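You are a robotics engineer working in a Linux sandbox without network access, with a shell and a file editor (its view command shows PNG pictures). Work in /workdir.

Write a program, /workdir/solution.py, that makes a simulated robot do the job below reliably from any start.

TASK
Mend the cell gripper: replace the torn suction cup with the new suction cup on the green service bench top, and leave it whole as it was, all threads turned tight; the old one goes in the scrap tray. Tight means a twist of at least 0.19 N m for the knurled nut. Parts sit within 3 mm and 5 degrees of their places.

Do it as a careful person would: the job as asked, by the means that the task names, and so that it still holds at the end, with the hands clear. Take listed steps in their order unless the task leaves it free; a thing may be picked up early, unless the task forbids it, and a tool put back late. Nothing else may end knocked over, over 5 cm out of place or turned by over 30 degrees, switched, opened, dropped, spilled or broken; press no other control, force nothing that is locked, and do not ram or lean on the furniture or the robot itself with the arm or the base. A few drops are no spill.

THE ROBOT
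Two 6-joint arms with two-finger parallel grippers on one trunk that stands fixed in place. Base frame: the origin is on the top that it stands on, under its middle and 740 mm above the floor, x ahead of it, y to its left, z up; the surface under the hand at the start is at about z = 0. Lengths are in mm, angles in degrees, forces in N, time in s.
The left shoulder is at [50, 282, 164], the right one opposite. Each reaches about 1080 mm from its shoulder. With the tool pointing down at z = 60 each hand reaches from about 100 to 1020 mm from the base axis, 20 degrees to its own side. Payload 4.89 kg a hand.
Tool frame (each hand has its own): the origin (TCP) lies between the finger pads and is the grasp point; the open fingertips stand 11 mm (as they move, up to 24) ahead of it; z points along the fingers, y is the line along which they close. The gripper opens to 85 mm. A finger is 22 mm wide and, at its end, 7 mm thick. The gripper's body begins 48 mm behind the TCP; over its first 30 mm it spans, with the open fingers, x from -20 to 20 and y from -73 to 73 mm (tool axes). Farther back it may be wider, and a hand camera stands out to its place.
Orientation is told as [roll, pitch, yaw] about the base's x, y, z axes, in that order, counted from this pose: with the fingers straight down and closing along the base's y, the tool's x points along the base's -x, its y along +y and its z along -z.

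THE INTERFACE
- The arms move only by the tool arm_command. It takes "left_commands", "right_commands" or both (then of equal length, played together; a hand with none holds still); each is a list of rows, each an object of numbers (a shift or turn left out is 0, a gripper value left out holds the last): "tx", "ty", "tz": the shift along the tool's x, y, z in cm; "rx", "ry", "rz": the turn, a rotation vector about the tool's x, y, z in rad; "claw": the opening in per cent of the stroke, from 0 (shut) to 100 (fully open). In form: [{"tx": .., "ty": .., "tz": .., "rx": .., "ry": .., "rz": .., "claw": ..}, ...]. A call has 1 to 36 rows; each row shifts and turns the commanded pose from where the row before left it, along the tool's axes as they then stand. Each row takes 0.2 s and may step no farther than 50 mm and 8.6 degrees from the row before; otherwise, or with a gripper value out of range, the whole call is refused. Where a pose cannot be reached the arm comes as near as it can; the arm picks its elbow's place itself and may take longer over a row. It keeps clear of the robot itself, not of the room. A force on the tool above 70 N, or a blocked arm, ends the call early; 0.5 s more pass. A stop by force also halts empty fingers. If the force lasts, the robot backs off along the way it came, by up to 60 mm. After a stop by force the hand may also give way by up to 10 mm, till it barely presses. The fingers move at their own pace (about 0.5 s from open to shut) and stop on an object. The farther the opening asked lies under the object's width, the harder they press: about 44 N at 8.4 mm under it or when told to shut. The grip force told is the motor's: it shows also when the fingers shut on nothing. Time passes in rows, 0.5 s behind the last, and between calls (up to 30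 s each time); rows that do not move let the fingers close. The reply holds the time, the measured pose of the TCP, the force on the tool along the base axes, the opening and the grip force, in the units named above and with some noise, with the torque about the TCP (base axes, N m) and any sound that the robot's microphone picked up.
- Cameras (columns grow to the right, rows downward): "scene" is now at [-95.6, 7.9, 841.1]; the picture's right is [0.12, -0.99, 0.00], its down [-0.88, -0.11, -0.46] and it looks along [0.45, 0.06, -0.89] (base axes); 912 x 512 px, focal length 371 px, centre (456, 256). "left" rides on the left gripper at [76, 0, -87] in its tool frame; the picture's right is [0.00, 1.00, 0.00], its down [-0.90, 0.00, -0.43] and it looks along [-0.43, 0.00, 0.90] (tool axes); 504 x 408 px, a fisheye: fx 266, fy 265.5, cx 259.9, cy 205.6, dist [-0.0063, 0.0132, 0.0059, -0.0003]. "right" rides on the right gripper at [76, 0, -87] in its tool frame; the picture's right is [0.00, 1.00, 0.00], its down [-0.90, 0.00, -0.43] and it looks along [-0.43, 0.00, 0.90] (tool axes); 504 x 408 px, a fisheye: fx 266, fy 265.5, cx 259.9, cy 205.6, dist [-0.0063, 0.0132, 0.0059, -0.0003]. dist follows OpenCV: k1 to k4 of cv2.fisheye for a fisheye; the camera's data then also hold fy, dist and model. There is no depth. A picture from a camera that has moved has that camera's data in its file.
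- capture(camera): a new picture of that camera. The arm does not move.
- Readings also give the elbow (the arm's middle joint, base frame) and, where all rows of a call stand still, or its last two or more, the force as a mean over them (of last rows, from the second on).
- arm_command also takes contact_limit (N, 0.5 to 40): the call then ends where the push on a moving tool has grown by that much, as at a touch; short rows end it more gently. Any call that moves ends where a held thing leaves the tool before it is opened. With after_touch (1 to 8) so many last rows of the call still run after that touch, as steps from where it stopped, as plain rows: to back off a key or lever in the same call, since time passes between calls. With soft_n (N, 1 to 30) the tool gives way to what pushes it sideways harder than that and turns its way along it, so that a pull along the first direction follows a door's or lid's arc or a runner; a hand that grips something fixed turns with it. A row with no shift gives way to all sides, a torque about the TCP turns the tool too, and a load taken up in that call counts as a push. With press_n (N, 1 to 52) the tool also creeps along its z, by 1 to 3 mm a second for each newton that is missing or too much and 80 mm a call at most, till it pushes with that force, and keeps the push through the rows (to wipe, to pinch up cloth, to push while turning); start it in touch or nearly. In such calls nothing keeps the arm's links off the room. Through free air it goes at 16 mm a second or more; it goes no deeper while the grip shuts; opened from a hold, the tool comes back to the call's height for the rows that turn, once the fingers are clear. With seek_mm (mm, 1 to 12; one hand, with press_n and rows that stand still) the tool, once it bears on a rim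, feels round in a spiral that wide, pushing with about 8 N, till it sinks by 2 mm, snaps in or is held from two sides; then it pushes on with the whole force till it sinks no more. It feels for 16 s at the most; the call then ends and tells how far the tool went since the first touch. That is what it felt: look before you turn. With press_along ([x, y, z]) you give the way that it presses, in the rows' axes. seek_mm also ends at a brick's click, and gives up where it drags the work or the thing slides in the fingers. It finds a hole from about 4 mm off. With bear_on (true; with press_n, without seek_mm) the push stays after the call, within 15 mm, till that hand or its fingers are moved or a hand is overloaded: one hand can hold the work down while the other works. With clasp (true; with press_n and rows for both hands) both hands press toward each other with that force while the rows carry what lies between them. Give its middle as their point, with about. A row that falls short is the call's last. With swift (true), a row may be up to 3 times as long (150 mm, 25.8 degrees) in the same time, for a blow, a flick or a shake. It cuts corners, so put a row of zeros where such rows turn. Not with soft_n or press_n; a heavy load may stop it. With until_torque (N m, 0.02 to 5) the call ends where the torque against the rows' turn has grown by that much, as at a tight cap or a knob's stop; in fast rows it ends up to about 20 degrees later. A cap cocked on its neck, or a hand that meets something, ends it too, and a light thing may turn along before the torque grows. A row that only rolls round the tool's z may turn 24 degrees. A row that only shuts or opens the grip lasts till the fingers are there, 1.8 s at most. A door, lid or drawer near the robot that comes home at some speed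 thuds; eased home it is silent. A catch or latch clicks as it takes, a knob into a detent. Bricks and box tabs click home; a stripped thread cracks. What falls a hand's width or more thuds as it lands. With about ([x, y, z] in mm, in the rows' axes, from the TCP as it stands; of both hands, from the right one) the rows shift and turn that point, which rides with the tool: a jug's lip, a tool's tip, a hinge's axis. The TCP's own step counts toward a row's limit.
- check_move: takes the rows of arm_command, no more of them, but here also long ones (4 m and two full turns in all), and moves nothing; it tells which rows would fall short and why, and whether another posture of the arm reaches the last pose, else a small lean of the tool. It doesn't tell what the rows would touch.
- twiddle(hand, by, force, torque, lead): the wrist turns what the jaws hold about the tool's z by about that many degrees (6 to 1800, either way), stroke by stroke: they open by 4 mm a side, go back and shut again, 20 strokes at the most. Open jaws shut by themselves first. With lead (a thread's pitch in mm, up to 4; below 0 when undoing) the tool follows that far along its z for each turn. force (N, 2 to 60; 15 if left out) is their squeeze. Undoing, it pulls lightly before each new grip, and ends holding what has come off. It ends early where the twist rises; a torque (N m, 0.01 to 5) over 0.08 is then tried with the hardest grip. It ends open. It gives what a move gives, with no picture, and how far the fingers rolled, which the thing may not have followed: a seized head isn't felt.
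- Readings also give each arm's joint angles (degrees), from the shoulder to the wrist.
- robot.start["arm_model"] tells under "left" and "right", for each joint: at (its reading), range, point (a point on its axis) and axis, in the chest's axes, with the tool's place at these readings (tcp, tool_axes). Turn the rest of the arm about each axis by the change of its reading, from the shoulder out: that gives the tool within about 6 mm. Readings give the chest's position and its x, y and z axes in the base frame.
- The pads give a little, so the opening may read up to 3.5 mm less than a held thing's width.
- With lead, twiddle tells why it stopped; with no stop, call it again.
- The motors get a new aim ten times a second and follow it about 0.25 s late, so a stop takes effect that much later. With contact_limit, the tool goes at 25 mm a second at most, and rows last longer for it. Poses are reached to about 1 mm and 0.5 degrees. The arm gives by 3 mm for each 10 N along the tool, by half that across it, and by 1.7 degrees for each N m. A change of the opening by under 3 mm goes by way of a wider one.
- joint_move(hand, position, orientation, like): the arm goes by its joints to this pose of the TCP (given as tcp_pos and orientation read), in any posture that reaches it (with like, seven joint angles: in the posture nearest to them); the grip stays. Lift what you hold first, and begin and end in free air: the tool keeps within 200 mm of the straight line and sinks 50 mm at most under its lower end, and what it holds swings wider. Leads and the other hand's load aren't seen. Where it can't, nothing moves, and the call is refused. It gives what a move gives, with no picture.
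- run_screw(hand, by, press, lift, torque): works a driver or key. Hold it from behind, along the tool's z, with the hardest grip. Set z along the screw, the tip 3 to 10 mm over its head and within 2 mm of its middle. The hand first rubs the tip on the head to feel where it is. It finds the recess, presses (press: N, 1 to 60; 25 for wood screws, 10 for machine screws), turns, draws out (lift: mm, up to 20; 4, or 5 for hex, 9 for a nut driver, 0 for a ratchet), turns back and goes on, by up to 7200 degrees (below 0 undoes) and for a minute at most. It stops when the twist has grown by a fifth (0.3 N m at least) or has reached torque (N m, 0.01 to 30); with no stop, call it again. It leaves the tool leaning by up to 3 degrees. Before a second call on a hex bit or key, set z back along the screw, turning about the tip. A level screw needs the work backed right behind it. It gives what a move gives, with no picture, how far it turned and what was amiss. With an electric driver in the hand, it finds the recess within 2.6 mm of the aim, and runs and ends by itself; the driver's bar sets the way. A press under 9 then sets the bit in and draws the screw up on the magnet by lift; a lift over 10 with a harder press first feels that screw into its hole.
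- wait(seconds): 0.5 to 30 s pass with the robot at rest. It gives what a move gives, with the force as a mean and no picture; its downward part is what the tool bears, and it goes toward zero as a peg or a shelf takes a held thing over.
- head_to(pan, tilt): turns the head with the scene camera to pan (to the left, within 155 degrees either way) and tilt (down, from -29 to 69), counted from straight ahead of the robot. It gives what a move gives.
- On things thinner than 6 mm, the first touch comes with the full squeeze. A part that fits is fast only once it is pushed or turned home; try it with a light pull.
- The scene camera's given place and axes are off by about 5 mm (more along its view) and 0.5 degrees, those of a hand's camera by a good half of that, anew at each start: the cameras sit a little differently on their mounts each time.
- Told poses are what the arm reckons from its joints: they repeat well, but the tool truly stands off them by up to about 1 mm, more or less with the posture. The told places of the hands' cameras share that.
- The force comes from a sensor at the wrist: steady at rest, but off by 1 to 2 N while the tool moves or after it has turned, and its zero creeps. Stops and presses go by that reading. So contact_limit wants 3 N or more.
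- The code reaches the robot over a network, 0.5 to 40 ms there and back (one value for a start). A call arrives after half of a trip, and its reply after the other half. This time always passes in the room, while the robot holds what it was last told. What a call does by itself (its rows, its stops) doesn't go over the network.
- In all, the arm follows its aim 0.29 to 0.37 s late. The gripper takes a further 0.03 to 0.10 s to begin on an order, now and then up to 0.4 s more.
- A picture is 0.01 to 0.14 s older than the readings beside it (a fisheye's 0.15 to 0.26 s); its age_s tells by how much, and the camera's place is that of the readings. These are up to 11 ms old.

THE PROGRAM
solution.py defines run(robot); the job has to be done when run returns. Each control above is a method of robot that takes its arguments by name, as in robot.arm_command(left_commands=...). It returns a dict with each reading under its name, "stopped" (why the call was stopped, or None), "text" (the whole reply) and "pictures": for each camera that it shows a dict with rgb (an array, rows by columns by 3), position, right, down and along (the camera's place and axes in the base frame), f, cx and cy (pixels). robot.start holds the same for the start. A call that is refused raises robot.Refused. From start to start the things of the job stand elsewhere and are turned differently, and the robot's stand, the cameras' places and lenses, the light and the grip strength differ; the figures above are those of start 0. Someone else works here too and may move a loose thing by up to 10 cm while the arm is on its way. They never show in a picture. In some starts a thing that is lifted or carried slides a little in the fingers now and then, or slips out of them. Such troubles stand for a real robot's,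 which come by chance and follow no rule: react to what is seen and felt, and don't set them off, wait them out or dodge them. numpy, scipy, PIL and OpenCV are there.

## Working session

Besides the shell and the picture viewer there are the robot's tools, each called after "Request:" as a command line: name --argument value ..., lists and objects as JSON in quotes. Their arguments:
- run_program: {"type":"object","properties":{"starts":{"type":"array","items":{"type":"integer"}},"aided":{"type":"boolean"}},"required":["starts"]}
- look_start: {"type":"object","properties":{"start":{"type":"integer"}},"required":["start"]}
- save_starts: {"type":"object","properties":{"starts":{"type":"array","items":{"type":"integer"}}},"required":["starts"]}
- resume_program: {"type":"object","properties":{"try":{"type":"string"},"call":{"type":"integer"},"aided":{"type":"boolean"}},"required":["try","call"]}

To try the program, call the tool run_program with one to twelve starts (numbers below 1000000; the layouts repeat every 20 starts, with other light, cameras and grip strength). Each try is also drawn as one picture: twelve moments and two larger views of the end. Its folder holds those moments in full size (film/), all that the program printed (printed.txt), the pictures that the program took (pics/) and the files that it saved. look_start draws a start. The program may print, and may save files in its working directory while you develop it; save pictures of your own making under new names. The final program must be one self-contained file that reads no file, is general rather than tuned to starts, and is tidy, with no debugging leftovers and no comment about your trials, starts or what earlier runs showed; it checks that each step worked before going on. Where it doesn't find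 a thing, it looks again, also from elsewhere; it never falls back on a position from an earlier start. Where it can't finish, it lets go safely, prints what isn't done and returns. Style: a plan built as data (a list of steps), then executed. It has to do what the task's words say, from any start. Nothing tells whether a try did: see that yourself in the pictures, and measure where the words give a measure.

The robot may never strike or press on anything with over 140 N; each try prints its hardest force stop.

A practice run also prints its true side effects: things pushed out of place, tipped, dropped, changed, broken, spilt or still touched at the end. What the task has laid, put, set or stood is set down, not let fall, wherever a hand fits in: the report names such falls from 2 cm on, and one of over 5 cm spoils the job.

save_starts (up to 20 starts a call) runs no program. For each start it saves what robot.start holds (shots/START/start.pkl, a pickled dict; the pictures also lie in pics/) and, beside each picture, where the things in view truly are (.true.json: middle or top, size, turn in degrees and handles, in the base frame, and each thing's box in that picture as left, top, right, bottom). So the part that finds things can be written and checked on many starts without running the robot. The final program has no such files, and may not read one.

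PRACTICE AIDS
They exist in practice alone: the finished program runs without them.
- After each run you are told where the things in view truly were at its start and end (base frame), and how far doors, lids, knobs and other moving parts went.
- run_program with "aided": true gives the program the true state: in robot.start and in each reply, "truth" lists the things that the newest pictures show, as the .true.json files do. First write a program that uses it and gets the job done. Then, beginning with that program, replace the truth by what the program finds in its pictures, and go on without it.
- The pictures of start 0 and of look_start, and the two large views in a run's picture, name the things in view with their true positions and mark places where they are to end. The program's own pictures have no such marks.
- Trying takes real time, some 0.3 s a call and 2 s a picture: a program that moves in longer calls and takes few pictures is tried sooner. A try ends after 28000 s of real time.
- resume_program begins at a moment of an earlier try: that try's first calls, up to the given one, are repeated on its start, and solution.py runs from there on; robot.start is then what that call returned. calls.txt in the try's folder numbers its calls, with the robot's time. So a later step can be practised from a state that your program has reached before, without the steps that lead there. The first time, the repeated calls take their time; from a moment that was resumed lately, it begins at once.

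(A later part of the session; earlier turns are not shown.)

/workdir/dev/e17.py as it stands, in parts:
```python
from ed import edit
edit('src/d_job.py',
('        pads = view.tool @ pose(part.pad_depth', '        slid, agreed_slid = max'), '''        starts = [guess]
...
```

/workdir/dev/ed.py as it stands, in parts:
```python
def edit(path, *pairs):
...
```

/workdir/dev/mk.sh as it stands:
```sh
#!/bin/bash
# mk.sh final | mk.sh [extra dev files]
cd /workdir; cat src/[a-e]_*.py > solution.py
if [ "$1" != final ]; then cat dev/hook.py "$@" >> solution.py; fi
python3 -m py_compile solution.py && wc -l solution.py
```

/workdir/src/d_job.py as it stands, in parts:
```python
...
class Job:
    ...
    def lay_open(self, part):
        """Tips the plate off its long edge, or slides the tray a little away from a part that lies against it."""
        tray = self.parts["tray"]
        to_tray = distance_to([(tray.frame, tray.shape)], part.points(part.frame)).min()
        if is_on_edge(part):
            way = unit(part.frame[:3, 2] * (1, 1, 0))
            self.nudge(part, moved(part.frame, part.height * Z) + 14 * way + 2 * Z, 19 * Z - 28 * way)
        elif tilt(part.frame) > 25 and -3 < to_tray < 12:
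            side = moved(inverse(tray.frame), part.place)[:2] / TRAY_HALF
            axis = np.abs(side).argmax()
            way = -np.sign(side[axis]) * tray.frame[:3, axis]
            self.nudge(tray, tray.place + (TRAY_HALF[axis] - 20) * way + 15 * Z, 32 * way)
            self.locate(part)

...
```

```bash
cd /workdir && python3 - <<'E'
import sys; sys.path.insert(0,'dev')
from ed import edit
edit('src/d_job.py',
'''+ 14 * way + 2 * Z, 19 * Z - 28 * way)''', '''+ 18 * way, 21 * Z - 33 * way)''')
E
dev/rs.sh 049_start710:357 049_start716:273 049_start716:414
```

```text
1553 solution.py
```

```bash
cd /workdir && cat src/c_hand.py
```

```text
# ---------------------------------------------------------------- the robot's hand

DOWN = np.diag([-1.0, 1.0, -1.0])
ROW_KEYS = ("tx", "ty", "tz", "rx", "ry", "rz")
MAX_ROWS = 36
TRAVEL_HEIGHT = 190.0
WRIST_RANGE, FULL_STRETCH = 160.0, 815.0
TURNING_ROOM = 125.0
TOUCH = 6.0
OPEN, JAW_ROOM = 85.0, 12.0


class Setback(Exception):
    """A step did not work out, but may on another attempt."""


def upright(place, yaw):
    """The tool's pose with the fingers straight down."""
    return pose(place, yaw * Z) @ pose(turn=DOWN)


def leaning(lean):
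    """The tool's attitude when leant by so much toward its camera's side."""
    return pose(turn=DOWN) @ pose(turn=-lean * Y)


def fingertip(gap):
    """How far the fingertips stand ahead of the TCP."""
    return np.sqrt(57.15 ** 2 - (gap / 2 - 5.5) ** 2) - 32.56


def finger_boxes(gap):
    """What the hand's camera cannot see past, in the tool's frame."""
    tip, pad = fingertip(gap), gap / 2
    boxes = [Box("plain", (-25, 25), (-75, 75), (-110, -48))]
    for side in (-1, 1):
        boxes.append(Box("plain", (-12, 12), sorted((side * (pad - 0.5), side * (pad + 12))), (tip - 40, tip + 1)))
        boxes.append(Box("plain", (-21, 21), sorted((side * min(pad, 12), side * 78)), (-60, tip - 33)))
    return boxes


def hand_balls(gap):
    """The hand as balls (x, y, z, radius) in the tool's frame."""
    tip, pad = fingertip(gap), gap / 2
    half = [(x, pad + 3.5, tip - back, 3.5) for x in (-8, 0, 8) for back in (3.5, 12, 20, 30)]
    half += [(x, y, z, r) for x in (-7, 7) for y, z, r in (
        (pad + 10, tip - 42, 8), (pad + 25, tip - 52, 8), (pad / 2 + 42, -55, 10), (15, -48, 13))]
    half += [(0, 55, -75, 16), (76, 12, -97, 25)]
    body = [(x, 0, z, r) for x, z, r in (
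        (0, -100, 42), (0, -150, 45), (0, -200, 55), (0, -250, 65), (50, -120, 25), (-38, -100, 20))]
    return np.vstack([half, np.array(half) * [1, -1, 1, 1], body])


def lowest_point(tool, gap):
    """How high the hand's lowest point is at this pose."""
    balls = hand_balls(gap)
    return (moved(tool, balls[:, :3])[:, 2] - balls[:, 3]).min()


class Hand:
    def __init__(self, robot, side):
        self.robot, self.side, self.reply = robot, side, robot.start
        self.mount = np.eye(4)
        self.load = None
        self.screens = []
        self.blocked = []      # poses that it did not get to
        self.clearings = None  # places over which it has room to turn
        model = robot.start["arm_model"][side]
        self.base = np.array(model["point"][0]) + robot.start["chest position"]
        self.shoulder = np.array(model["point"][1]) + robot.start["chest position"]
        self.wrist_offset = -np.dot(model["axis"][1], np.subtract(model["tcp"], model["point"][0]))
        self.link_length = np.dot(model["axis"][5], np.subtract(model["tcp"], model["point"][5]))
        self.tool_length = np.dot(model["tool_axes"][2], np.subtract(model["tcp"], model["point"][5]))

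    def reading(self, name):
        return np.array(self.reply[f"{self.side}_{name}"], float)

    @property
    def tool(self):
        turn = Rotation.from_euler("xyz", self.reading("orientation"), degrees=True).as_matrix()
        return pose(self.reading("tcp_pos"), turn @ DOWN)

    @property
    def gap(self):
        return float(self.reading("finger_gap"))

    @property
    def twist(self):
        return float(self.reading("ft_torque")[2])

    def outward(self, place):
        """The way that the arm points, as seen from above, when its wrist is over this place."""
        reach = (place - self.base)[:2]
        return heading(reach) + np.degrees(np.arcsin(np.clip(self.wrist_offset / np.linalg.norm(reach), -1, 1)))

    def link(self, tool):
        """The way that the wrist's link runs from the forearm to the tool's axis at this pose."""
        return unit(np.cross(tool[:3, 2], bearing(self.outward(moved(tool, -self.tool_length * Z)) + 90)))

    def wrist(self, tool):
        """How far the last joint stands from the middle of its range at this pose."""
        return heading(-self.link(tool) @ tool[:3, :3])

    def upright(self, place, wrist):
        return upright(place, self.outward(place) + wrist)

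    def stretch(self, tool):
        """How far the forearm's end is from the arm's base before the hand comes down to this pose."""
        over = raised(tool, max(TRAVEL_HEIGHT + 25 - tool[2, 3], 0))
        return np.linalg.norm(moved(over, -self.tool_length * Z) - self.link_length * self.link(tool) - self.base)

    def reaches(self, tool):
        """Whether the arm gets to this pose; it leans steeply only away from its base, which keeps its wrist high."""
        wrist_range = WRIST_RANGE if angle(tool[:3, 2], -Z) < 45 else 35
        return abs(self.wrist(tool)) < wrist_range and self.stretch(tool) < FULL_STRETCH

    def awkwardness(self, tool):
        """A cost for turning the wrist, for having it far out or near the trunk, and for poses that were blocked."""
        like = sum(np.linalg.norm((tool - other)[:2, 3]) < 60 and np.trace(tool[:3, :3].T @ other[:3, :3]) > 2.9
                   for other in self.blocked)
        strain = max(170 - moved(tool, -self.tool_length * Z)[0], self.stretch(tool) - FULL_STRETCH + 60, 0)
        return abs(self.wrist(tool) - self.wrist(self.tool)) / 300 + strain / 20 + 10 * like

    def send(self, rows, **options):
        """Plays the rows and tells whether all of them ran."""
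        for first in range(0, len(rows), MAX_ROWS):
            self.reply = self.robot.arm_command(**{f"{self.side}_commands": rows[first:first + MAX_ROWS]}, **options)
            self.check_load()
            if self.reply["stopped"]:
                return False
        return True

    def check_load(self):
        if self.load and self.gap < 5:
            part, self.load = self.load, None
            part.frame = pose(self.tool[:3, 3] * (1, 1, 0), heading(part.frame[:3, 0]) * Z)
            raise Setback(f"the {part.name} slipped out of the fingers")

    def rows(self, target, step):
        change = inverse(self.tool) @ target
        turn = Rotation.from_matrix(change[:3, :3]).as_rotvec()
        count = int(max(np.linalg.norm(change[:3, 3]) / step, np.degrees(np.linalg.norm(turn)) / 8)) + 1
        shifts = [Rotation.from_rotvec(-turn * n / count).apply(change[:3, 3]) / count / 10 for n in range(count)]
        return [dict(zip(ROW_KEYS, map(float, [*shift, *turn / count]))) for shift in shifts]

    def glide(self, target, step=None):
        """A straight move through free air; if it does not get there, the hand goes back."""
        start, force, step = self.tool, self.reading("force"), step or (20 if self.load else 45)
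        for _ in range(2):
            if not self.send(self.rows(target, step)) and "left the tool" not in self.reply["stopped"]:
                break
            if np.linalg.norm(self.tool[:3, 3] - target[:3, 3]) < 4:
                return
            if np.linalg.norm(self.reading("force") - force) > 3 * TOUCH:
                break
        self.blocked.append(target)
        self.send(self.rows(start, step))
        raise Setback("the arm did not get to its aim")

    def feel(self, target, step=3.0, limit=TOUCH):
        """A straight move that ends at a touch; tells whether it went all the way."""
        return self.send(self.rows(target, step), contact_limit=limit)

    def spin(self, degrees, rise=0.0, step=23):
        """Turns the upright tool about its own axis, anticlockwise as seen from above."""
        count = int(abs(degrees) / step) + 1
        self.send([{"rz": float(-np.radians(degrees) / count), "tz": float(-rise / count / 10)}] * count)

    def rise(self, height=TRAVEL_HEIGHT):
        if self.tool[2, 3] < height - 4:
            self.glide(raised(self.tool, height - self.tool[2, 3]))

    def step_out(self):
        """Shifts to the nearest clearing, away from the walls, the trunk and the other arm."""
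        if self.clearings is not None:
            shifts = (self.clearings - self.tool[:3, 3]) * (1, 1, 0)
            shift = shifts[np.linalg.norm(shifts, axis=1).argmin()]
            if np.linalg.norm(shift) > 10:
                self.glide(pose(shift) @ self.tool)

    def travel(self, target, height=TRAVEL_HEIGHT):
        """Goes over everything on the bench to stand above the target, in its attitude."""
        self.rise(height)
        over = raised(target, max(height - target[2, 3], 0))
        leans = angle(self.tool[:3, 2], -Z) > 3
        if leans or max(map(angle, self.tool[:3, :3].T, over[:3, :3].T)) > 20:
            self.step_out()
        if leans:
            self.glide(self.upright(self.tool[:3, 3], self.wrist(self.tool)))
        turn = self.wrist(over) - self.wrist(self.tool)
        if abs(turn) > 40:
            self.spin(turn)
        self.glide(over)

    def sink(self, tool):
        """Goes down to this pose, feeling its way wherever it might meet something; tells whether it got there."""
        clear = max(STUD_TOP + 40, tool[2, 3])
        if self.tool[2, 3] > clear and not self.load:
            self.glide(raised(tool, clear - tool[2, 3]))
        return self.feel(tool, 20, limit=10)

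    def come_down(self, tool):
        if not self.sink(tool):
            self.blocked.append(tool)
            raise Setback("the hand met something on its way down")

    def jaws(self, gap):
        self.send([{"claw": float(100 * gap / OPEN)}])

    def close_on(self, part, width):
        self.jaws(0)
        if not -4 < self.gap - width < 7:
            self.jaws(width + JAW_ROOM)
            part.seated = False
            raise Setback(f"the fingers did not close on the {part.name}")

    def let_go(self):
        self.load = None
        self.jaws(min(self.gap + JAW_ROOM, OPEN))

    def look(self):
        self.reply = self.robot.wait(seconds=0.5)
        self.check_load()
        picture = self.robot.capture(camera=self.side)["pictures"][self.side]
        return View(picture, self.mount, self.tool, [(self.tool, finger_boxes(self.gap)), *self.screens])


# ---------------------------------------------------------------- the bench

CELL = 4.0
GRID = np.stack(np.meshgrid(np.arange(0, 900, CELL), np.arange(-700, 700, CELL), [0.0], indexing="ij"), -1)[:, :, 0]
CLUTTER_HEIGHT, EDGE_MARGIN = 26.0, 25.0


def on_grid(values, points):
    return ndimage.map_coordinates(values, np.moveaxis((points - GRID[0, 0])[..., :2] / CELL, -1, 0),
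                                   order=1, mode="nearest")


def distance_to(things, points):
    """From each point to the nearest of these (frame, solids) pairs."""
    distances = [np.full(points.shape[:-1], 1e3)]
    for frame, solids in things:
        local = moved(inverse(frame), points)
        distances += [solid.distance(local) for solid in solids]
    return np.min(distances, axis=0)


class Bench:
    """Where the bench top is bare, and where it ends."""

    def __init__(self, views, known):
        green = np.zeros(GRID.shape[:2], bool)
        for view in views:
            green |= ndimage.binary_opening(view.sees(GRID) & (likeness(view.colours(GRID), "green") > 0.5))
        labels, _ = ndimage.label(ndimage.binary_opening(green, iterations=3))
        top = (labels == np.bincount(labels[labels > 0]).argmax()).astype(np.uint8)
        top = cv2.fillConvexPoly(np.zeros_like(top), cv2.convexHull(cv2.findNonZero(top)), 1)
        self.to_edge = ndimage.distance_transform_edt(top) * CELL - EDGE_MARGIN
        self.clutter = ndimage.binary_opening(~green & (distance_to(known, GRID + 4 * Z) > 9))
        self.mark([])

    def mark(self, points):
        """Notes that something stands at these points."""
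        for point in points:
            self.clutter[tuple(np.rint((point - GRID[0, 0])[:2] / CELL).astype(int))] = True
        self.to_clutter = ndimage.distance_transform_edt(~self.clutter) * CELL

    def distance(self, points):
        """To unknown things, taken as low, and to the bench's edge, beyond which a wall may stand."""
        over = np.maximum(points[..., 2] - CLUTTER_HEIGHT, 0)
        return np.minimum(np.hypot(on_grid(self.to_clutter, points), over), on_grid(self.to_edge, points))
```

```bash
cd /workdir && cat src/a_vision.py
```

```text
"""Mends the cell gripper: swaps its torn suction cup for the new one and turns the nut tight again."""

import contextlib
import itertools
from dataclasses import dataclass, replace

import cv2
import numpy as np
from scipy import ndimage
from scipy.optimize import least_squares
from scipy.spatial.transform import Rotation

# ---------------------------------------------------------------- geometry (mm, degrees)

X, Y, Z = np.eye(3)


def pose(place=(0, 0, 0), turn=(0, 0, 0)):
    """A 4x4 frame from a place and a rotation vector or matrix."""
    frame = np.eye(4)
    frame[:3, :3] = turn if np.ndim(turn) == 2 else Rotation.from_rotvec(turn, degrees=True).as_matrix()
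    frame[:3, 3] = place
    return frame


def inverse(frame):
    return pose(-frame[:3, :3].T @ frame[:3, 3], frame[:3, :3].T)


def moved(frame, points):
    return np.asarray(points, float) @ frame[:3, :3].T + frame[:3, 3]


def raised(frame, height):
    return pose(height * Z) @ frame


def unit(vectors):
    return vectors / (np.linalg.norm(vectors, axis=-1, keepdims=True) + 1e-12)


def angle(a, b):
    return float(np.degrees(np.arccos(np.clip(unit(a) @ unit(b), -1, 1))))


def heading(vector):
    return float(np.degrees(np.arctan2(vector[1], vector[0])))


def bearing(degrees):
    return np.array([np.cos(np.radians(degrees)), np.sin(np.radians(degrees)), 0.0])


class Box:
    """A coloured box in its part's frame."""

    def __init__(self, colour, xs, ys, zs):
        self.colour = colour
        self.low, self.high = np.array([xs, ys, zs], float).T

    def hit(self, eye, rays):
        """How far each ray runs before it meets the solid."""
        rays = np.where(np.abs(rays) < 1e-9, 1e-9, rays)
        a, b = (self.low - eye) / rays, (self.high - eye) / rays
        enter, leave = np.minimum(a, b).max(-1), np.maximum(a, b).min(-1)
        return np.where((enter < leave) & (enter > 0), enter, np.inf)

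    def distance(self, points):
        beyond = np.maximum(self.low - points, points - self.high)
        return np.linalg.norm(np.maximum(beyond, 0), axis=-1) + np.minimum(beyond.max(-1), 0)

    def edges(self, eye):
        """Points on the solid's edges, and the way the edges run there."""
        points, tangents = [], []
        for axis in range(3):
            i, j = (axis + 1) % 3, (axis + 2) % 3
            count = int(np.clip((self.high - self.low)[axis] / 2.5, 1, 24))
            along = np.linspace(self.low[axis], self.high[axis], count + 2)[1:-1]
            for a in (self.low, self.high):
                for b in (self.low, self.high):
                    line = np.empty((count, 3))
                    line[:, axis], line[:, i], line[:, j] = along, a[i], b[j]
                    points.append(line)
                    tangents.append(np.tile(np.eye(3)[axis], (count, 1)))
        return np.vstack(points), np.vstack(tangents)


class Rod:
    """A coloured cylinder along its part's z."""

    def __init__(self, colour, radius, zs, x=0.0):
        self.colour, self.radius, self.zs, self.centre = colour, radius, np.array(zs, float), x * X

    def hit(self, eye, rays):
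        eye = eye - self.centre
        rays = np.where(np.abs(rays) < 1e-9, 1e-9, rays)
        a, b = (rays[:, :2] ** 2).sum(1), rays[:, :2] @ eye[:2]
        root = np.sqrt(np.maximum(b * b - a * (eye[:2] @ eye[:2] - self.radius ** 2), 0))
        caps = (self.zs[:, None] - eye[2]) / rays[:, 2]
        enter, leave = np.maximum((-b - root) / a, caps.min(0)), np.minimum((-b + root) / a, caps.max(0))
        return np.where((enter < leave) & (enter > 0), enter, np.inf)

    def distance(self, points):
        side = np.linalg.norm((points - self.centre)[..., :2], axis=-1) - self.radius
        end = np.maximum(self.zs[0] - points[..., 2], points[..., 2] - self.zs[1])
        return np.hypot(np.maximum(side, 0), np.maximum(end, 0)) + np.minimum(np.maximum(side, end), 0)

    def edges(self, eye):
        spokes = np.array([bearing(a) for a in range(5, 360, 10)])
        points = [self.centre + self.radius * spokes + z * Z for z in self.zs]
        tangents = [np.cross(Z, spokes)] * 2
        toward = eye - self.centre
        reach = np.linalg.norm(toward[:2])
        if reach > 2 * self.radius:
            heights = np.linspace(*self.zs, int(np.ptp(self.zs) / 2.5) + 2)[1:-1, None]
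            for side in (-1, 1):
                spoke = bearing(heading(toward) + side * np.degrees(np.arccos(self.radius / reach)))
                points.append(self.centre + self.radius * spoke + heights * Z)
                tangents.append(np.tile(Z, (len(heights), 1)))
        return np.vstack(points), np.vstack(tangents)


# ---------------------------------------------------------------- pictures

GAMMA = 1.75
BENCH_COLOUR = np.array([125, 165, 140], np.float32)
HUES = {  # hue from, hue to, least saturation
    "red": (-18, 11, 0.42), "orange": (12, 30, 0.58), "brown": (11, 33, 0.42),
    "brass": (29, 85, 0.42), "green": (115, 170, 0.13), "blue": (200, 245, 0.42),
}


def likeness(colours, name):
    """How well white-balanced colours match a named one, from 0 to 1."""
    r, g, b = np.moveaxis(colours, -1, 0)
    top = np.maximum(np.maximum(r, g), b)
    saturation = (top - np.minimum(np.minimum(r, g), b)) / (top + 8)

    def over(value, limit, width):
        return np.clip((value - limit) / width + 0.5, 0, 1)

    if name == "steel":
        return over(0.14, saturation, 0.1) * over(0.1, (2 * g - r - b) / (2 * top + 8), 0.1) * over(top, 70, 30)
    first, last, least = HUES[name]
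    hue = (np.degrees(np.arctan2(3 ** 0.5 * (g - b), 2 * r - g - b)) + 60) % 360 - 60
    return over(hue, first, 6) * over(last, hue, 6) * over(saturation, least, least / 2) * over(top, 20, 12)


class View:
    """A picture, balanced on the bench's green, with the camera's pose."""

    def __init__(self, picture, mount=np.eye(4), tool=None, screens=()):
        image = picture["rgb"].astype(np.float32)
        r, g, b = np.moveaxis(image, -1, 0)
        bench = (g > 50) & (2 * g > 1.12 * (r + b)) & (g > 0.9 * b) & (g > r) & (g < 1.7 * b)
        self.image = image * BENCH_COLOUR / np.median(image[bench], axis=0) if bench.mean() > 0.02 else image
        self.picture, self.tool, self.screens = picture, tool, screens
        self.middle = np.array([picture["cx"], picture["cy"]])
        self.focal = np.array([picture["f"], picture.get("fy", picture["f"])])
        axes = np.array([picture["right"], picture["down"], picture["along"]], float).T
        self.told = pose(picture["position"], Rotation.from_matrix(axes).as_matrix())
        self.camera = self.told @ mount

    def spread(self, theta):
        """How many focal lengths from the picture's centre a ray at this angle lands."""
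        if "dist" not in self.picture:
            return np.tan(np.minimum(theta, 1.5))
        return theta * (1 + sum(k * theta ** (2 * n + 2) for n, k in enumerate(self.picture["dist"])))

    def pixels(self, rays):
        """Columns and rows of points given in the camera's frame."""
        off_axis = np.hypot(rays[..., 0], rays[..., 1])[..., None] + 1e-9
        spread = self.spread(np.arctan2(off_axis, rays[..., 2:]))
        return np.moveaxis(self.middle + self.focal * spread * rays[..., :2] / off_axis, -1, 0)

    def ray(self, pixel):
        offset = (pixel - self.middle) / self.focal
        thetas = np.linspace(0, 1.4, 200)
        theta = np.interp(np.linalg.norm(offset), self.spread(thetas), thetas)
        return self.camera[:3, :3] @ np.append(unit(offset) * np.sin(theta), np.cos(theta))

    def blobs(self, colour):
        """The ray to each patch of a colour, and the solid angle that the patch fills."""
        mask = likeness(cv2.GaussianBlur(self.image, (0, 0), 0.7), colour) > 0.5
        mask = cv2.morphologyEx(mask.astype(np.uint8), cv2.MORPH_OPEN, np.ones((3, 3), np.uint8))
        _, _, stats, centres = cv2.connectedComponentsWithStats(mask)
        return [(self.ray(centre), area / self.focal.prod())
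                for centre, area in zip(centres[1:], stats[1:, cv2.CC_STAT_AREA]) if area >= 20]

    def sample(self, rays):
        columns, rows = self.pixels(rays)
        return np.stack([ndimage.map_coordinates(self.image[..., k], [rows, columns], order=1)
                         for k in range(3)], axis=-1)

    def colours(self, points):
        return self.sample(moved(inverse(self.camera), points))

    def sees(self, points):
        """Which points lie inside the picture and behind none of the screens, the (frame, solids) known to be there."""
        rays = moved(inverse(self.camera), points)
        columns, rows = self.pixels(rays)
        height, width = self.image.shape[:2]
        seen = (columns > 6) & (columns < width - 7) & (rows > 6) & (rows < height - 7) & (unit(rays)[..., 2] > 0.5)
        for frame, solids in self.screens:
            eye = moved(inverse(frame), self.camera[:3, 3])
            rays = moved(inverse(frame), points) - eye
            for solid in solids:
                seen &= solid.hit(eye, rays) > 1
        return seen


def first_hit(shape, eye, rays):
    """The colour and distance of the nearest solid along each ray."""
    depths = np.array([solid.hit(eye, rays) for solid in shape])
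    names = np.array([solid.colour for solid in shape])[depths.argmin(0)]
    return np.where(np.isfinite(depths.min(0)), names, "air"), depths.min(0)


def outline(shape, frame, view):
    """Visible points on the colour borders of a shape, with tangents, outward steps of one pixel and colours."""
    eye = moved(inverse(frame), view.camera[:3, 3])
    solids = [solid for solid in shape if solid.colour != "plain"]
    edges = [solid.edges(eye) for solid in solids]
    points, tangents = (np.vstack(column) for column in zip(*edges))
    names = np.repeat([solid.colour for solid in solids], [len(edge[0]) for edge in edges])
    rays = points - eye
    steps = unit(np.cross(tangents, rays)) * np.linalg.norm(rays, axis=1, keepdims=True) / view.picture["f"]
    (ahead, depth_ahead), (behind, depth_behind) = (first_hit(shape, eye, rays + s * steps) for s in (0.3, -0.3))
    steps[ahead == names] *= -1
    keep = ((ahead == names) != (behind == names)) & (np.minimum(depth_ahead, depth_behind) > 0.97)
    keep &= first_hit(shape, eye, rays - 2.0 * steps)[0] == names
    keep &= first_hit(shape, eye, rays + 2.0 * steps)[0] != names
    keep &= view.sees(moved(frame, points + 2 * steps)) & view.sees(moved(frame, points - 2 * steps))
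    return points[keep], tangents[keep], steps[keep], names[keep]


def match(shape, frame, view, reach):
    """Looks up to reach pixels across the outline for the real border.

    Gives the matched model points, the planes through the camera that their borders lie in,
    and the number of points looked at.
    """
    points, tangents, steps, names = outline(shape, frame, view)
    into_camera = inverse(view.camera) @ frame
    offsets = np.arange(-reach - 3, reach + 3.1, 0.5)
    strips = view.sample(moved(into_camera, points[:, None] + offsets[:, None] * steps[:, None]))
    inside = np.zeros(strips.shape[:2])
    for name in set(names):
        inside[names == name] = likeness(strips[names == name], name)
    drop = ndimage.correlate1d(inside, np.array([1, 1, 1, 1, 1, 0, -1, -1, -1, -1, -1]) / 5, axis=1)[:, 6:-6]
    best = (drop * (1 - 0.3 * (offsets[6:-6] / reach) ** 2)).argmax(1)
    rows = np.arange(len(points))
    found = drop[rows, best] > 0.45
    shift = offsets[best + 6]
    window = np.linspace(-2.5, 2.5, 11)
    for _ in range(2):
        across = points[:, None] + (shift[:, None] + window)[..., None] * steps[:, None]
        strips = view.sample(moved(into_camera, across)) ** GAMMA
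        inner, outer = strips[:, :2].mean(1), strips[:, -2:].mean(1)
        contrast = inner - outer
        share = np.einsum("nkc,nc->nk", strips - outer[:, None], contrast) / ((contrast ** 2).sum(1)[:, None] + 1e-6)
        shift = shift + (np.clip(share, -0.2, 1.2).mean(1) - 0.5) * 5.5
    borders = moved(into_camera, points + shift[:, None] * steps)
    planes = unit(np.cross(tangents @ into_camera[:3, :3].T, borders))
    planes *= np.sign((planes * (steps @ into_camera[:3, :3].T)).sum(1))[:, None]
    return points[found], planes[found], len(points)


def misses(matches, frame, views, cameras):
    """By how many pixels each matched model point misses its border."""
    return np.concatenate([(unit(moved(inverse(camera) @ frame, points)) * planes).sum(1) * view.picture["f"]
                           for (points, planes, _), view, camera in zip(matches, views, cameras)])


def fit(shape, guess, views, slack, axes=np.eye(3), reaches=(8, 4, 2, 2), within=1.0, mount_slack=None):
    """Fits a shape's outline to the views.

    slack holds how far the guess may be off along and about the three axes. With mount_slack the
    camera's seat on the hand is fitted too. Gives the pose, and the share of the outline that
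    agrees to within so many pixels.
    """
    if not views:
        return guess, 0.0
    slack = np.concatenate([slack, mount_slack or np.zeros(6)])
    free = slack > 0
    pivot = pose(guess[:3, 3], axes)
    seats = [view.camera for view in views]

    def state(values):
        change = np.zeros(12)
        change[free] = values * slack[free]
        seat = pose(change[6:9], change[9:])
        return pivot @ pose(change[:3], change[3:6]) @ inverse(pivot) @ guess, [camera @ seat for camera in seats]

    def residuals(values):
        frame, cameras = state(values)
        miss = misses(matches, frame, views, cameras)
        return np.concatenate([np.sign(miss) * scale * np.sqrt(np.log1p((miss / scale) ** 2)), values])

    values, frame = np.zeros(free.sum()), guess
    for reach in reaches:
        matches = [match(shape, frame, view, reach) for view in views]
        scale = reach / 4
        values = least_squares(residuals, values, max_nfev=12).x
        frame, cameras = state(values)
        for view, camera in zip(views, cameras):
            view.camera = camera
    agree = (np.abs(misses(matches, frame, views, cameras)) < within).sum()
    return frame, agree / sum(max(count, 12 * min(len(views), 2)) for _, _, count in matches)
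```

Request:
resume_program --try "049_start710" --call 357 --aided true

```text
start 710: the program ran to its end; ended at 871 s after 277 calls; force stops 0; side effects: none; picture: runs/052_start710/film.png
truly, at the start (base frame, mm): suction cup middle [418.0, 59.0, 90.0], turned -90.0 degrees; suction cup middle [418.0, 80.0, 90.0], turned -90.0 degrees; suction cup middle [278.0, 103.0, 26.0], turned -21.0 degrees; suction cup middle [418.0, -37.0, 90.0], turned -90.0 degrees; retaining plate middle [418.0, 21.0, 98.0], turned -90.0 degrees; knurled nut middle [418.0, 21.0, 115.0], turned -90.0 degrees; torn suction cup middle [418.0, -17.0, 90.0], turned -90.0 degrees; grip scrap top [458.0, -101.0, 4.0], turned -179.0 degrees; battery cell middle [404.0, 511.0, 37.0], turned 107.0 degrees; battery cell middle [404.0, 543.0, 37.0], turned 40.0 degrees; scrap tray middle [458.0, -101.0, 18.0], turned -179.0 degrees; battery cell middle [340.0, 511.0, 37.0], turned 65.0 degrees; battery cell middle [404.0, 575.0, 37.0], turned -27.0 degrees
truly, at the end (base frame, mm): suction cup middle [418.0, 59.0, 90.0], turned -90.0 degrees; suction cup middle [418.0, 79.0, 90.0], turned -90.0 degrees; suction cup middle [418.0, -17.0, 90.0], turned 1.0 degrees; suction cup middle [418.0, -38.0, 90.0], turned -90.0 degrees; retaining plate middle [419.0, 21.0, 98.0], turned -90.0 degrees; knurled nut middle [418.0, 21.0, 115.0], turned -51.0 degrees; torn suction cup middle [459.0, -113.0, 30.0], turned -101.0 degrees; grip scrap top [458.0, -101.0, 4.0], turned -179.0 degrees; scrap tray middle [458.0, -101.0, 18.0], turned -179.0 degrees
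put the retaining plate back: the plate slipped out of the fingers
put the retaining plate back: the plate is no longer where it was seen
The nut is tight at 0.34 N m.
The cell gripper is mended.
```

Request:
resume_program --try "049_start716" --call 273 --aided true

```text
start 716: the program ran to its end; ended at 674 s after 234 calls; force stops 0; side effects: none; picture: runs/053_start716/film.png
truly, at the start (base frame, mm): suction cup middle [418.0, -41.0, 90.0], turned -90.0 degrees; suction cup middle [418.0, -20.0, 90.0], turned -90.0 degrees; suction cup middle [479.0, -10.0, 26.0], turned 81.0 degrees; suction cup middle [418.0, -137.0, 90.0], turned -90.0 degrees; retaining plate middle [418.0, -79.0, 98.0], turned -90.0 degrees; knurled nut middle [418.0, -79.0, 115.0], turned -90.0 degrees; torn suction cup middle [418.0, -117.0, 90.0], turned -90.0 degrees; grip scrap top [418.0, -269.0, 4.0], turned -90.0 degrees; scrap tray middle [418.0, -269.0, 18.0], turned -90.0 degrees
truly, at the end (base frame, mm): suction cup middle [418.0, -41.0, 90.0], turned -90.0 degrees; suction cup middle [418.0, -21.0, 90.0], turned -90.0 degrees; suction cup middle [418.0, -117.0, 90.0], turned 110.0 degrees; suction cup middle [418.0, -138.0, 90.0], turned -90.0 degrees; retaining plate middle [418.0, -79.0, 98.0], turned -90.0 degrees; knurled nut middle [418.0, -79.0, 115.0], turned -116.0 degrees; torn suction cup middle [418.0, -270.0, 30.0], turned -100.0 degrees; grip scrap top [419.0, -269.0, 4.0], turned -90.0 degrees; scrap tray middle [419.0, -269.0, 18.0], turned -90.0 degrees
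The nut is tight at 0.34 N m.
The cell gripper is mended.
```

```bash
cd /workdir && dev/mk.sh final && cp -r src /tmp/src_054 && cp solution.py /tmp/final_054.py && awk 'length>120' solution.py; python3 - <<'E'
import ast,re,collections
s=open('/workdir/solution.py').read(); t=ast.parse(s)
words=collections.Counter(re.findall(r'[A-Za-z_]\w*', s))
names=set()
for n in ast.walk(t):
    if isinstance(n,(ast.FunctionDef,ast.ClassDef)): names.add(n.name)
    if isinstance(n,ast.Name) and isinstance(n.ctx,ast.Store): names.add(n.id)
    if isinstance(n,ast.Attribute) and isinstance(n.ctx,ast.Store): names.add(n.attr)
    if isinstance(n,ast.alias): names.add(n.asname or n.name)
print('used once:', [n for n in names if words[n]<2])
for f in ast.walk(t):
    if isinstance(f,ast.FunctionDef):
        st={n.id for n in ast.walk(f) if isinstance(n,ast.Name) and isinstance(n.ctx,ast.Store)}|{a.arg for a in f.args.args}
        ld={n.id for n in ast.walk(f) if isinstance(n,ast.Name) and isinstance(n.ctx,ast.Load)}
        u=st-ld-{'_','self'}
        if u: print(f.name,u)
E
grep -n -i -E 'truth|open\(|pickle|debug|trial|print\(' solution.py; grep -n '#' solution.py; md5sum solution.py
```

```text
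1462 solution.py
used once: []
edges {'eye'}
984:            self.lay_open(part)
1157:    def lay_open(self, part):
1401:        print(f"The nut is tight at {twist:.2f} N m.")
1451:            print(f"{title}: {setback}")
1460:            print("Not done:", "; ".join(title for title, *_ in PLAN[number:-1] or [step]))
1462:    print("The cell gripper is mended.")
13:# ---------------------------------------------------------------- geometry (mm, degrees)
123:# ---------------------------------------------------------------- pictures
127:HUES = {  # hue from, hue to, least saturation
326:# ---------------------------------------------------------------- the cell gripper and its parts
327:# The cell gripper's frame: origin on the bench under the stud, x along the row of cups, air tubes toward -y.
372:    patches: dict             # by which it is found: for each colour, the height over its foot and the area
373:    rests: tuple              # turns about its x in which it may lie
375:    width: float = 0.0        # between the fingers
376:    hold: float = 0.0         # the height at which it is gripped
377:    past: float = 7.0         # how far the fingertips go past that
378:    entry: float = 0.0        # how far it is guided on the way to its seat
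379:    within: float = 1.0       # how many pixels its outline may be off the shape's
381:    frame: np.ndarray = None  # where it was last seen or left
383:    missed: bool = False      # whether the last glance failed to show it
423:# ---------------------------------------------------------------- the robot's hand
488:        self.blocked = []      # poses that it did not get to
489:        self.clearings = None  # places over which it has room to turn
650:# ---------------------------------------------------------------- the bench
697:# ---------------------------------------------------------------- the job
805:        self.frame = None       # of the cell gripper
806:        self.sound_cups = []    # the sockets whose cups stay
808:        self.grip = None        # the held part's pose in the tool's frame
809:        self.square = False     # whether the held part sits straight and where the fingers took it
810:        self.standable = True   # whether the hand can lean so that the held part stands upright
811:        self.undone = 0.0       # how far the nut has been turned from tight
814:    # ------------------------------------------------------------ room to move
857:    # ------------------------------------------------------------ finding things
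908:        if frame[:3, 0] @ last[:3, 0] < 0:  # its ends look alike: take it to lie the same way round as before
966:    # ------------------------------------------------------------ taking and placing
985:            if part.name == "nut" and is_over_seat(part, part.frame):  # its thread may have caught
1033:            self.pick(part, look=part.name != "nut" or self.standable)  # on its side, the nut shows no face
1171:    # ------------------------------------------------------------ the nut
1215:    # ------------------------------------------------------------ the steps of the plan
60883d292e7db3b678199d01f89c1f67  solution.py
```

Request:
run_program --starts '[800,801,802,803,804,805,806,807,808,809]'

```text
start 800: the program ran to its end; ended at 591 s after 425 calls; force stops 0; side effects: none; picture: runs/054_start800/film.png
truly, at the start (base frame, mm): suction cup middle [368.0, 59.0, 90.0], turned -90.0 degrees; suction cup middle [368.0, 80.0, 90.0], turned -90.0 degrees; suction cup middle [263.0, -11.0, 26.0], turned -177.0 degrees; suction cup middle [368.0, -37.0, 90.0], turned -90.0 degrees; retaining plate middle [368.0, 21.0, 98.0], turned -90.0 degrees; knurled nut middle [368.0, 21.0, 115.0], turned -90.0 degrees; torn suction cup middle [368.0, -17.0, 90.0], turned -90.0 degrees; grip scrap top [379.0, -137.0, 4.0], turned -99.0 degrees; scrap tray middle [379.0, -137.0, 18.0], turned -99.0 degrees
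truly, at the end (base frame, mm): suction cup middle [368.0, 59.0, 90.0], turned -90.0 degrees; suction cup middle [368.0, 79.0, 90.0], turned -90.0 degrees; suction cup middle [368.0, -17.0, 90.0], turned -178.0 degrees; suction cup middle [368.0, -38.0, 90.0], turned -90.0 degrees; retaining plate middle [368.0, 20.0, 98.0], turned -90.0 degrees; knurled nut middle [368.0, 21.0, 115.0], turned -100.0 degrees; torn suction cup middle [380.0, -138.0, 30.0], turned -89.0 degrees; grip scrap top [379.0, -137.0, 4.0], turned -99.0 degrees; scrap tray middle [379.0, -137.0, 18.0], turned -99.0 degrees
set the nut on its stud: the nut is no longer where it was seen
The nut is tight at 0.32 N m.
The cell gripper is mended.

start 801: the program ran to its end; ended at 534 s after 400 calls; force stops 0; side effects: none; picture: runs/054_start801/film.png
truly, at the start (base frame, mm): suction cup middle [318.0, 9.0, 90.0], turned -90.0 degrees; suction cup middle [318.0, 30.0, 90.0], turned -90.0 degrees; suction cup middle [419.0, 74.0, 26.0], turned 137.0 degrees; suction cup middle [318.0, -87.0, 90.0], turned -90.0 degrees; retaining plate middle [318.0, -29.0, 98.0], turned -90.0 degrees; knurled nut middle [318.0, -29.0, 115.0], turned -90.0 degrees; torn suction cup middle [318.0, -67.0, 90.0], turned -90.0 degrees; grip scrap top [358.0, -178.0, 4.0], turned 106.0 degrees; scrap tray middle [358.0, -178.0, 18.0], turned 106.0 degrees
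truly, at the end (base frame, mm): suction cup middle [318.0, 9.0, 90.0], turned -90.0 degrees; suction cup middle [318.0, 30.0, 90.0], turned -90.0 degrees; suction cup middle [318.0, -67.0, 90.0], turned 105.0 degrees; suction cup middle [318.0, -87.0, 90.0], turned -90.0 degrees; retaining plate middle [318.0, -30.0, 98.0], turned -90.0 degrees; knurled nut middle [318.0, -29.0, 115.0], turned -137.0 degrees; torn suction cup middle [359.0, -178.0, 30.0], turned -85.0 degrees; grip scrap top [358.0, -178.0, 4.0], turned 106.0 degrees; scrap tray middle [358.0, -178.0, 18.0], turned 106.0 degrees
The nut is tight at 0.32 N m.
The cell gripper is mended.

start 802: the program ran to its end; ended at 594 s after 436 calls; force stops 0; side effects: none; picture: runs/054_start802/film.png
truly, at the start (base frame, mm): suction cup middle [268.0, 9.0, 90.0], turned -90.0 degrees; suction cup middle [268.0, 30.0, 90.0], turned -90.0 degrees; suction cup middle [306.0, 134.0, 26.0], turned 30.0 degrees; suction cup middle [268.0, -87.0, 90.0], turned -90.0 degrees; retaining plate middle [268.0, -29.0, 98.0], turned -90.0 degrees; knurled nut middle [268.0, -29.0, 115.0], turned -90.0 degrees; torn suction cup middle [268.0, -67.0, 90.0], turned -90.0 degrees; grip scrap top [267.0, -185.0, 4.0], turned 17.0 degrees
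truly, at the end (base frame, mm): suction cup middle [268.0, 9.0, 90.0], turned -90.0 degrees; suction cup middle [268.0, 30.0, 90.0], turned -90.0 degrees; suction cup middle [268.0, -67.0, 90.0], turned -51.0 degrees; suction cup middle [268.0, -87.0, 90.0], turned -90.0 degrees; retaining plate middle [268.0, -29.0, 98.0], turned -90.0 degrees; knurled nut middle [268.0, -29.0, 115.0], turned -63.0 degrees; torn suction cup middle [268.0, -185.0, 30.0], turned -93.0 degrees; grip scrap top [267.0, -185.0, 4.0], turned 17.0 degrees; scrap tray middle [267.0, -185.0, 18.0], turned 17.0 degrees
set the nut on its stud: the nut slipped out of the fingers
The nut is tight at 0.36 N m.
The cell gripper is mended.

start 803: the program ran to its end; ended at 540 s after 397 calls; force stops 0; side effects: none; picture: runs/054_start803/film.png
truly, at the start (base frame, mm): suction cup middle [318.0, 59.0, 90.0], turned -90.0 degrees; suction cup middle [318.0, 80.0, 90.0], turned -90.0 degrees; suction cup middle [448.0, 38.0, 26.0], turned 108.0 degrees; suction cup middle [318.0, -37.0, 90.0], turned -90.0 degrees; retaining plate middle [318.0, 21.0, 98.0], turned -90.0 degrees; knurled nut middle [318.0, 21.0, 115.0], turned -90.0 degrees; torn suction cup middle [318.0, -17.0, 90.0], turned -90.0 degrees; grip scrap top [318.0, -169.0, 4.0], turned -90.0 degrees
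truly, at the end (base frame, mm): suction cup middle [318.0, 59.0, 90.0], turned -90.0 degrees; suction cup middle [318.0, 79.0, 90.0], turned -90.0 degrees; suction cup middle [319.0, -16.0, 90.0], turned 76.0 degrees; suction cup middle [318.0, -38.0, 90.0], turned -90.0 degrees; retaining plate middle [318.0, 21.0, 98.0], turned -90.0 degrees; knurled nut middle [318.0, 21.0, 115.0], turned -111.0 degrees; torn suction cup middle [319.0, -169.0, 30.0], turned -100.0 degrees; grip scrap top [318.0, -169.0, 4.0], turned -90.0 degrees; scrap tray middle [318.0, -169.0, 18.0], turned -90.0 degrees
The nut is tight at 0.31 N m.
The cell gripper is mended.

start 804: the program ran to its end; ended at 572 s after 432 calls; force stops 0; side effects: none; picture: runs/054_start804/film.png
truly, at the start (base frame, mm): suction cup middle [368.0, 59.0, 90.0], turned -90.0 degrees; suction cup middle [368.0, 80.0, 90.0], turned -90.0 degrees; suction cup middle [282.0, 74.0, 26.0], turned 27.0 degrees; suction cup middle [368.0, -37.0, 90.0], turned -90.0 degrees; retaining plate middle [368.0, 21.0, 98.0], turned -90.0 degrees; knurled nut middle [368.0, 21.0, 115.0], turned -90.0 degrees; torn suction cup middle [368.0, -17.0, 90.0], turned -90.0 degrees; grip scrap top [326.0, -102.0, 4.0], turned 180.0 degrees; scrap tray middle [326.0, -102.0, 18.0], turned 180.0 degrees; battery cell middle [354.0, 511.0, 37.0], turned 107.0 degrees
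truly, at the end (base frame, mm): suction cup middle [368.0, 59.0, 90.0], turned -90.0 degrees; suction cup middle [368.0, 80.0, 90.0], turned -90.0 degrees; suction cup middle [368.0, -17.0, 90.0], turned 56.0 degrees; suction cup middle [368.0, -37.0, 90.0], turned -90.0 degrees; retaining plate middle [369.0, 21.0, 98.0], turned -90.0 degrees; knurled nut middle [368.0, 21.0, 115.0], turned -122.0 degrees; torn suction cup middle [327.0, -103.0, 30.0], turned -91.0 degrees; grip scrap top [326.0, -102.0, 4.0], turned 180.0 degrees; scrap tray middle [326.0, -102.0, 18.0], turned 180.0 degrees
set the nut on its stud: the nut is no longer where it was seen
The nut is tight at 0.29 N m.
The cell gripper is mended.

start 805: the program ran to its end; ended at 279 s after 218 calls; force stops 0; side effects: none; picture: runs/054_start805/film.png
truly, at the start (base frame, mm): suction cup middle [368.0, 59.0, 90.0], turned -90.0 degrees; suction cup middle [368.0, 80.0, 90.0], turned -90.0 degrees; suction cup middle [218.0, 79.0, 26.0], turned -66.0 degrees; suction cup middle [368.0, -37.0, 90.0], turned -90.0 degrees; retaining plate middle [368.0, 21.0, 98.0], turned -90.0 degrees; knurled nut middle [368.0, 21.0, 115.0], turned -90.0 degrees; torn suction cup middle [368.0, -17.0, 90.0], turned -90.0 degrees; grip scrap top [317.0, -115.0, 4.0], turned 153.0 degrees; scrap tray middle [317.0, -115.0, 18.0], turned 153.0 degrees
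truly, at the end (base frame, mm): suction cup middle [368.0, 59.0, 90.0], turned -90.0 degrees; suction cup middle [368.0, 80.0, 90.0], turned -90.0 degrees; suction cup middle [218.0, 79.0, 26.0], turned -66.0 degrees; suction cup middle [368.0, -38.0, 90.0], turned -90.0 degrees; retaining plate middle [677.0, 34.0, 16.0], turned -103.0 degrees; knurled nut middle [217.0, -3.0, 8.0], turned -69.0 degrees; torn suction cup middle [368.0, -17.0, 90.0], turned -90.0 degrees; grip scrap top [317.0, -115.0, 4.0], turned 153.0 degrees; scrap tray middle [317.0, -115.0, 18.0], turned 153.0 degrees
set the retaining plate aside: the plate slipped out of the fingers
set the retaining plate aside: the plate is nowhere to be seen
set the retaining plate aside: the arm did not get to its aim
set the retaining plate aside: the arm did not get to its aim
set the retaining plate aside: the arm did not get to its aim
set the retaining plate aside: the arm did not get to its aim
set the retaining plate aside: the arm did not get to its aim
set the retaining plate aside: the arm did not get to its aim
set the retaining plate aside: the arm did not get to its aim
set the retaining plate aside: the arm did not get to its aim
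Not done: set the retaining plate aside; put the torn cup in the scrap tray; seat the new cup; put the retaining plate back; set the nut on its stud; turn the nut tight; check the finished work

start 806: the program ran to its end; ended at 598 s after 436 calls; force stops 0; side effects: none; picture: runs/054_start806/film.png
truly, at the start (base frame, mm): suction cup middle [318.0, 59.0, 90.0], turned -90.0 degrees; suction cup middle [318.0, 80.0, 90.0], turned -90.0 degrees; suction cup middle [254.0, 25.0, 26.0], turned -126.0 degrees; suction cup middle [318.0, -37.0, 90.0], turned -90.0 degrees; retaining plate middle [318.0, 21.0, 98.0], turned -90.0 degrees; knurled nut middle [318.0, 21.0, 115.0], turned -90.0 degrees; torn suction cup middle [318.0, -17.0, 90.0], turned -90.0 degrees; grip scrap top [308.0, -126.0, 4.0], turned -14.0 degrees; scrap tray middle [308.0, -126.0, 18.0], turned -14.0 degrees
truly, at the end (base frame, mm): suction cup middle [318.0, 59.0, 90.0], turned -90.0 degrees; suction cup middle [318.0, 80.0, 90.0], turned -90.0 degrees; suction cup middle [318.0, -17.0, 90.0], turned -72.0 degrees; suction cup middle [318.0, -37.0, 90.0], turned -90.0 degrees; retaining plate middle [318.0, 22.0, 98.0], turned -90.0 degrees; knurled nut middle [318.0, 21.0, 115.0], turned -137.0 degrees; torn suction cup middle [309.0, -126.0, 30.0], turned -104.0 degrees; grip scrap top [308.0, -126.0, 4.0], turned -14.0 degrees; scrap tray middle [308.0, -126.0, 18.0], turned -14.0 degrees
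put the retaining plate back: the plate slipped out of the fingers
put the retaining plate back: the plate slipped out of the fingers
The nut is tight at 0.34 N m.
The cell gripper is mended.

start 807: the program ran to its end; ended at 563 s after 401 calls; force stops 0; side effects: none; picture: runs/054_start807/film.png
truly, at the start (base frame, mm): suction cup middle [268.0, 59.0, 90.0], turned -90.0 degrees; suction cup middle [268.0, 80.0, 90.0], turned -90.0 degrees; suction cup middle [184.0, 142.0, 26.0], turned -42.0 degrees; suction cup middle [268.0, -37.0, 90.0], turned -90.0 degrees; retaining plate middle [268.0, 21.0, 98.0], turned -90.0 degrees; knurled nut middle [268.0, 21.0, 115.0], turned -90.0 degrees; torn suction cup middle [268.0, -17.0, 90.0], turned -90.0 degrees; grip scrap top [268.0, -169.0, 4.0], turned -90.0 degrees; scrap tray middle [268.0, -169.0, 18.0], turned -90.0 degrees
truly, at the end (base frame, mm): suction cup middle [268.0, 59.0, 90.0], turned -90.0 degrees; suction cup middle [268.0, 79.0, 90.0], turned -90.0 degrees; suction cup middle [268.0, -18.0, 90.0], turned -72.0 degrees; suction cup middle [268.0, -38.0, 90.0], turned -90.0 degrees; retaining plate middle [268.0, 20.0, 98.0], turned -90.0 degrees; knurled nut middle [268.0, 21.0, 115.0], turned -102.0 degrees; torn suction cup middle [270.0, -171.0, 30.0], turned -101.0 degrees; grip scrap top [268.0, -169.0, 4.0], turned -90.0 degrees; scrap tray middle [268.0, -169.0, 18.0], turned -90.0 degrees
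The nut is tight at 0.31 N m.
The cell gripper is mended.

start 808: the program ran to its end; ended at 600 s after 434 calls; force stops 0; side effects: none; picture: runs/054_start808/film.png
truly, at the start (base frame, mm): suction cup middle [418.0, 59.0, 90.0], turned -90.0 degrees; suction cup middle [418.0, 80.0, 90.0], turned -90.0 degrees; suction cup middle [341.0, 24.0, 26.0], turned -46.0 degrees; suction cup middle [418.0, -37.0, 90.0], turned -90.0 degrees; retaining plate middle [418.0, 21.0, 98.0], turned -90.0 degrees; knurled nut middle [418.0, 21.0, 115.0], turned -90.0 degrees; torn suction cup middle [418.0, -17.0, 90.0], turned -90.0 degrees; grip scrap top [418.0, -169.0, 4.0], turned -90.0 degrees; scrap tray middle [418.0, -169.0, 18.0], turned -90.0 degrees
truly, at the end (base frame, mm): suction cup middle [418.0, 59.0, 90.0], turned -90.0 degrees; suction cup middle [418.0, 79.0, 90.0], turned -90.0 degrees; suction cup middle [419.0, -17.0, 90.0], turned -11.0 degrees; suction cup middle [418.0, -38.0, 90.0], turned -90.0 degrees; retaining plate middle [419.0, 21.0, 98.0], turned -90.0 degrees; knurled nut middle [418.0, 21.0, 115.0], turned -135.0 degrees; torn suction cup middle [417.0, -170.0, 30.0], turned -100.0 degrees; grip scrap top [418.0, -169.0, 4.0], turned -90.0 degrees; scrap tray middle [418.0, -169.0, 18.0], turned -90.0 degrees
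The nut is tight at 0.29 N m.
The cell gripper is mended.

start 809: the program ran to its end; ended at 540 s after 407 calls; force stops 0; side effects: none; picture: runs/054_start809/film.png
truly, at the start (base frame, mm): suction cup middle [418.0, 59.0, 90.0], turned -90.0 degrees; suction cup middle [418.0, 80.0, 90.0], turned -90.0 degrees; suction cup middle [510.0, 65.0, 26.0], turned 90.0 degrees; suction cup middle [418.0, -37.0, 90.0], turned -90.0 degrees; retaining plate middle [418.0, 21.0, 98.0], turned -90.0 degrees; knurled nut middle [418.0, 21.0, 115.0], turned -90.0 degrees; torn suction cup middle [418.0, -17.0, 90.0], turned -90.0 degrees; grip scrap top [459.0, -123.0, 4.0], turned 96.0 degrees; scrap tray middle [459.0, -123.0, 18.0], turned 96.0 degrees; battery cell middle [404.0, 511.0, 37.0], turned 107.0 degrees
truly, at the end (base frame, mm): suction cup middle [418.0, 59.0, 90.0], turned -90.0 degrees; suction cup middle [418.0, 79.0, 90.0], turned -90.0 degrees; suction cup middle [418.0, -17.0, 90.0], turned 149.0 degrees; suction cup middle [418.0, -38.0, 90.0], turned -90.0 degrees; retaining plate middle [418.0, 21.0, 98.0], turned -90.0 degrees; knurled nut middle [418.0, 21.0, 115.0], turned -119.0 degrees; torn suction cup middle [460.0, -124.0, 30.0], turned -95.0 degrees; grip scrap top [459.0, -123.0, 4.0], turned 96.0 degrees; scrap tray middle [459.0, -123.0, 18.0], turned 96.0 degrees
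set the nut aside: the nut slipped out of the fingers
The nut is tight at 0.33 N m.
The cell gripper is mended.
```

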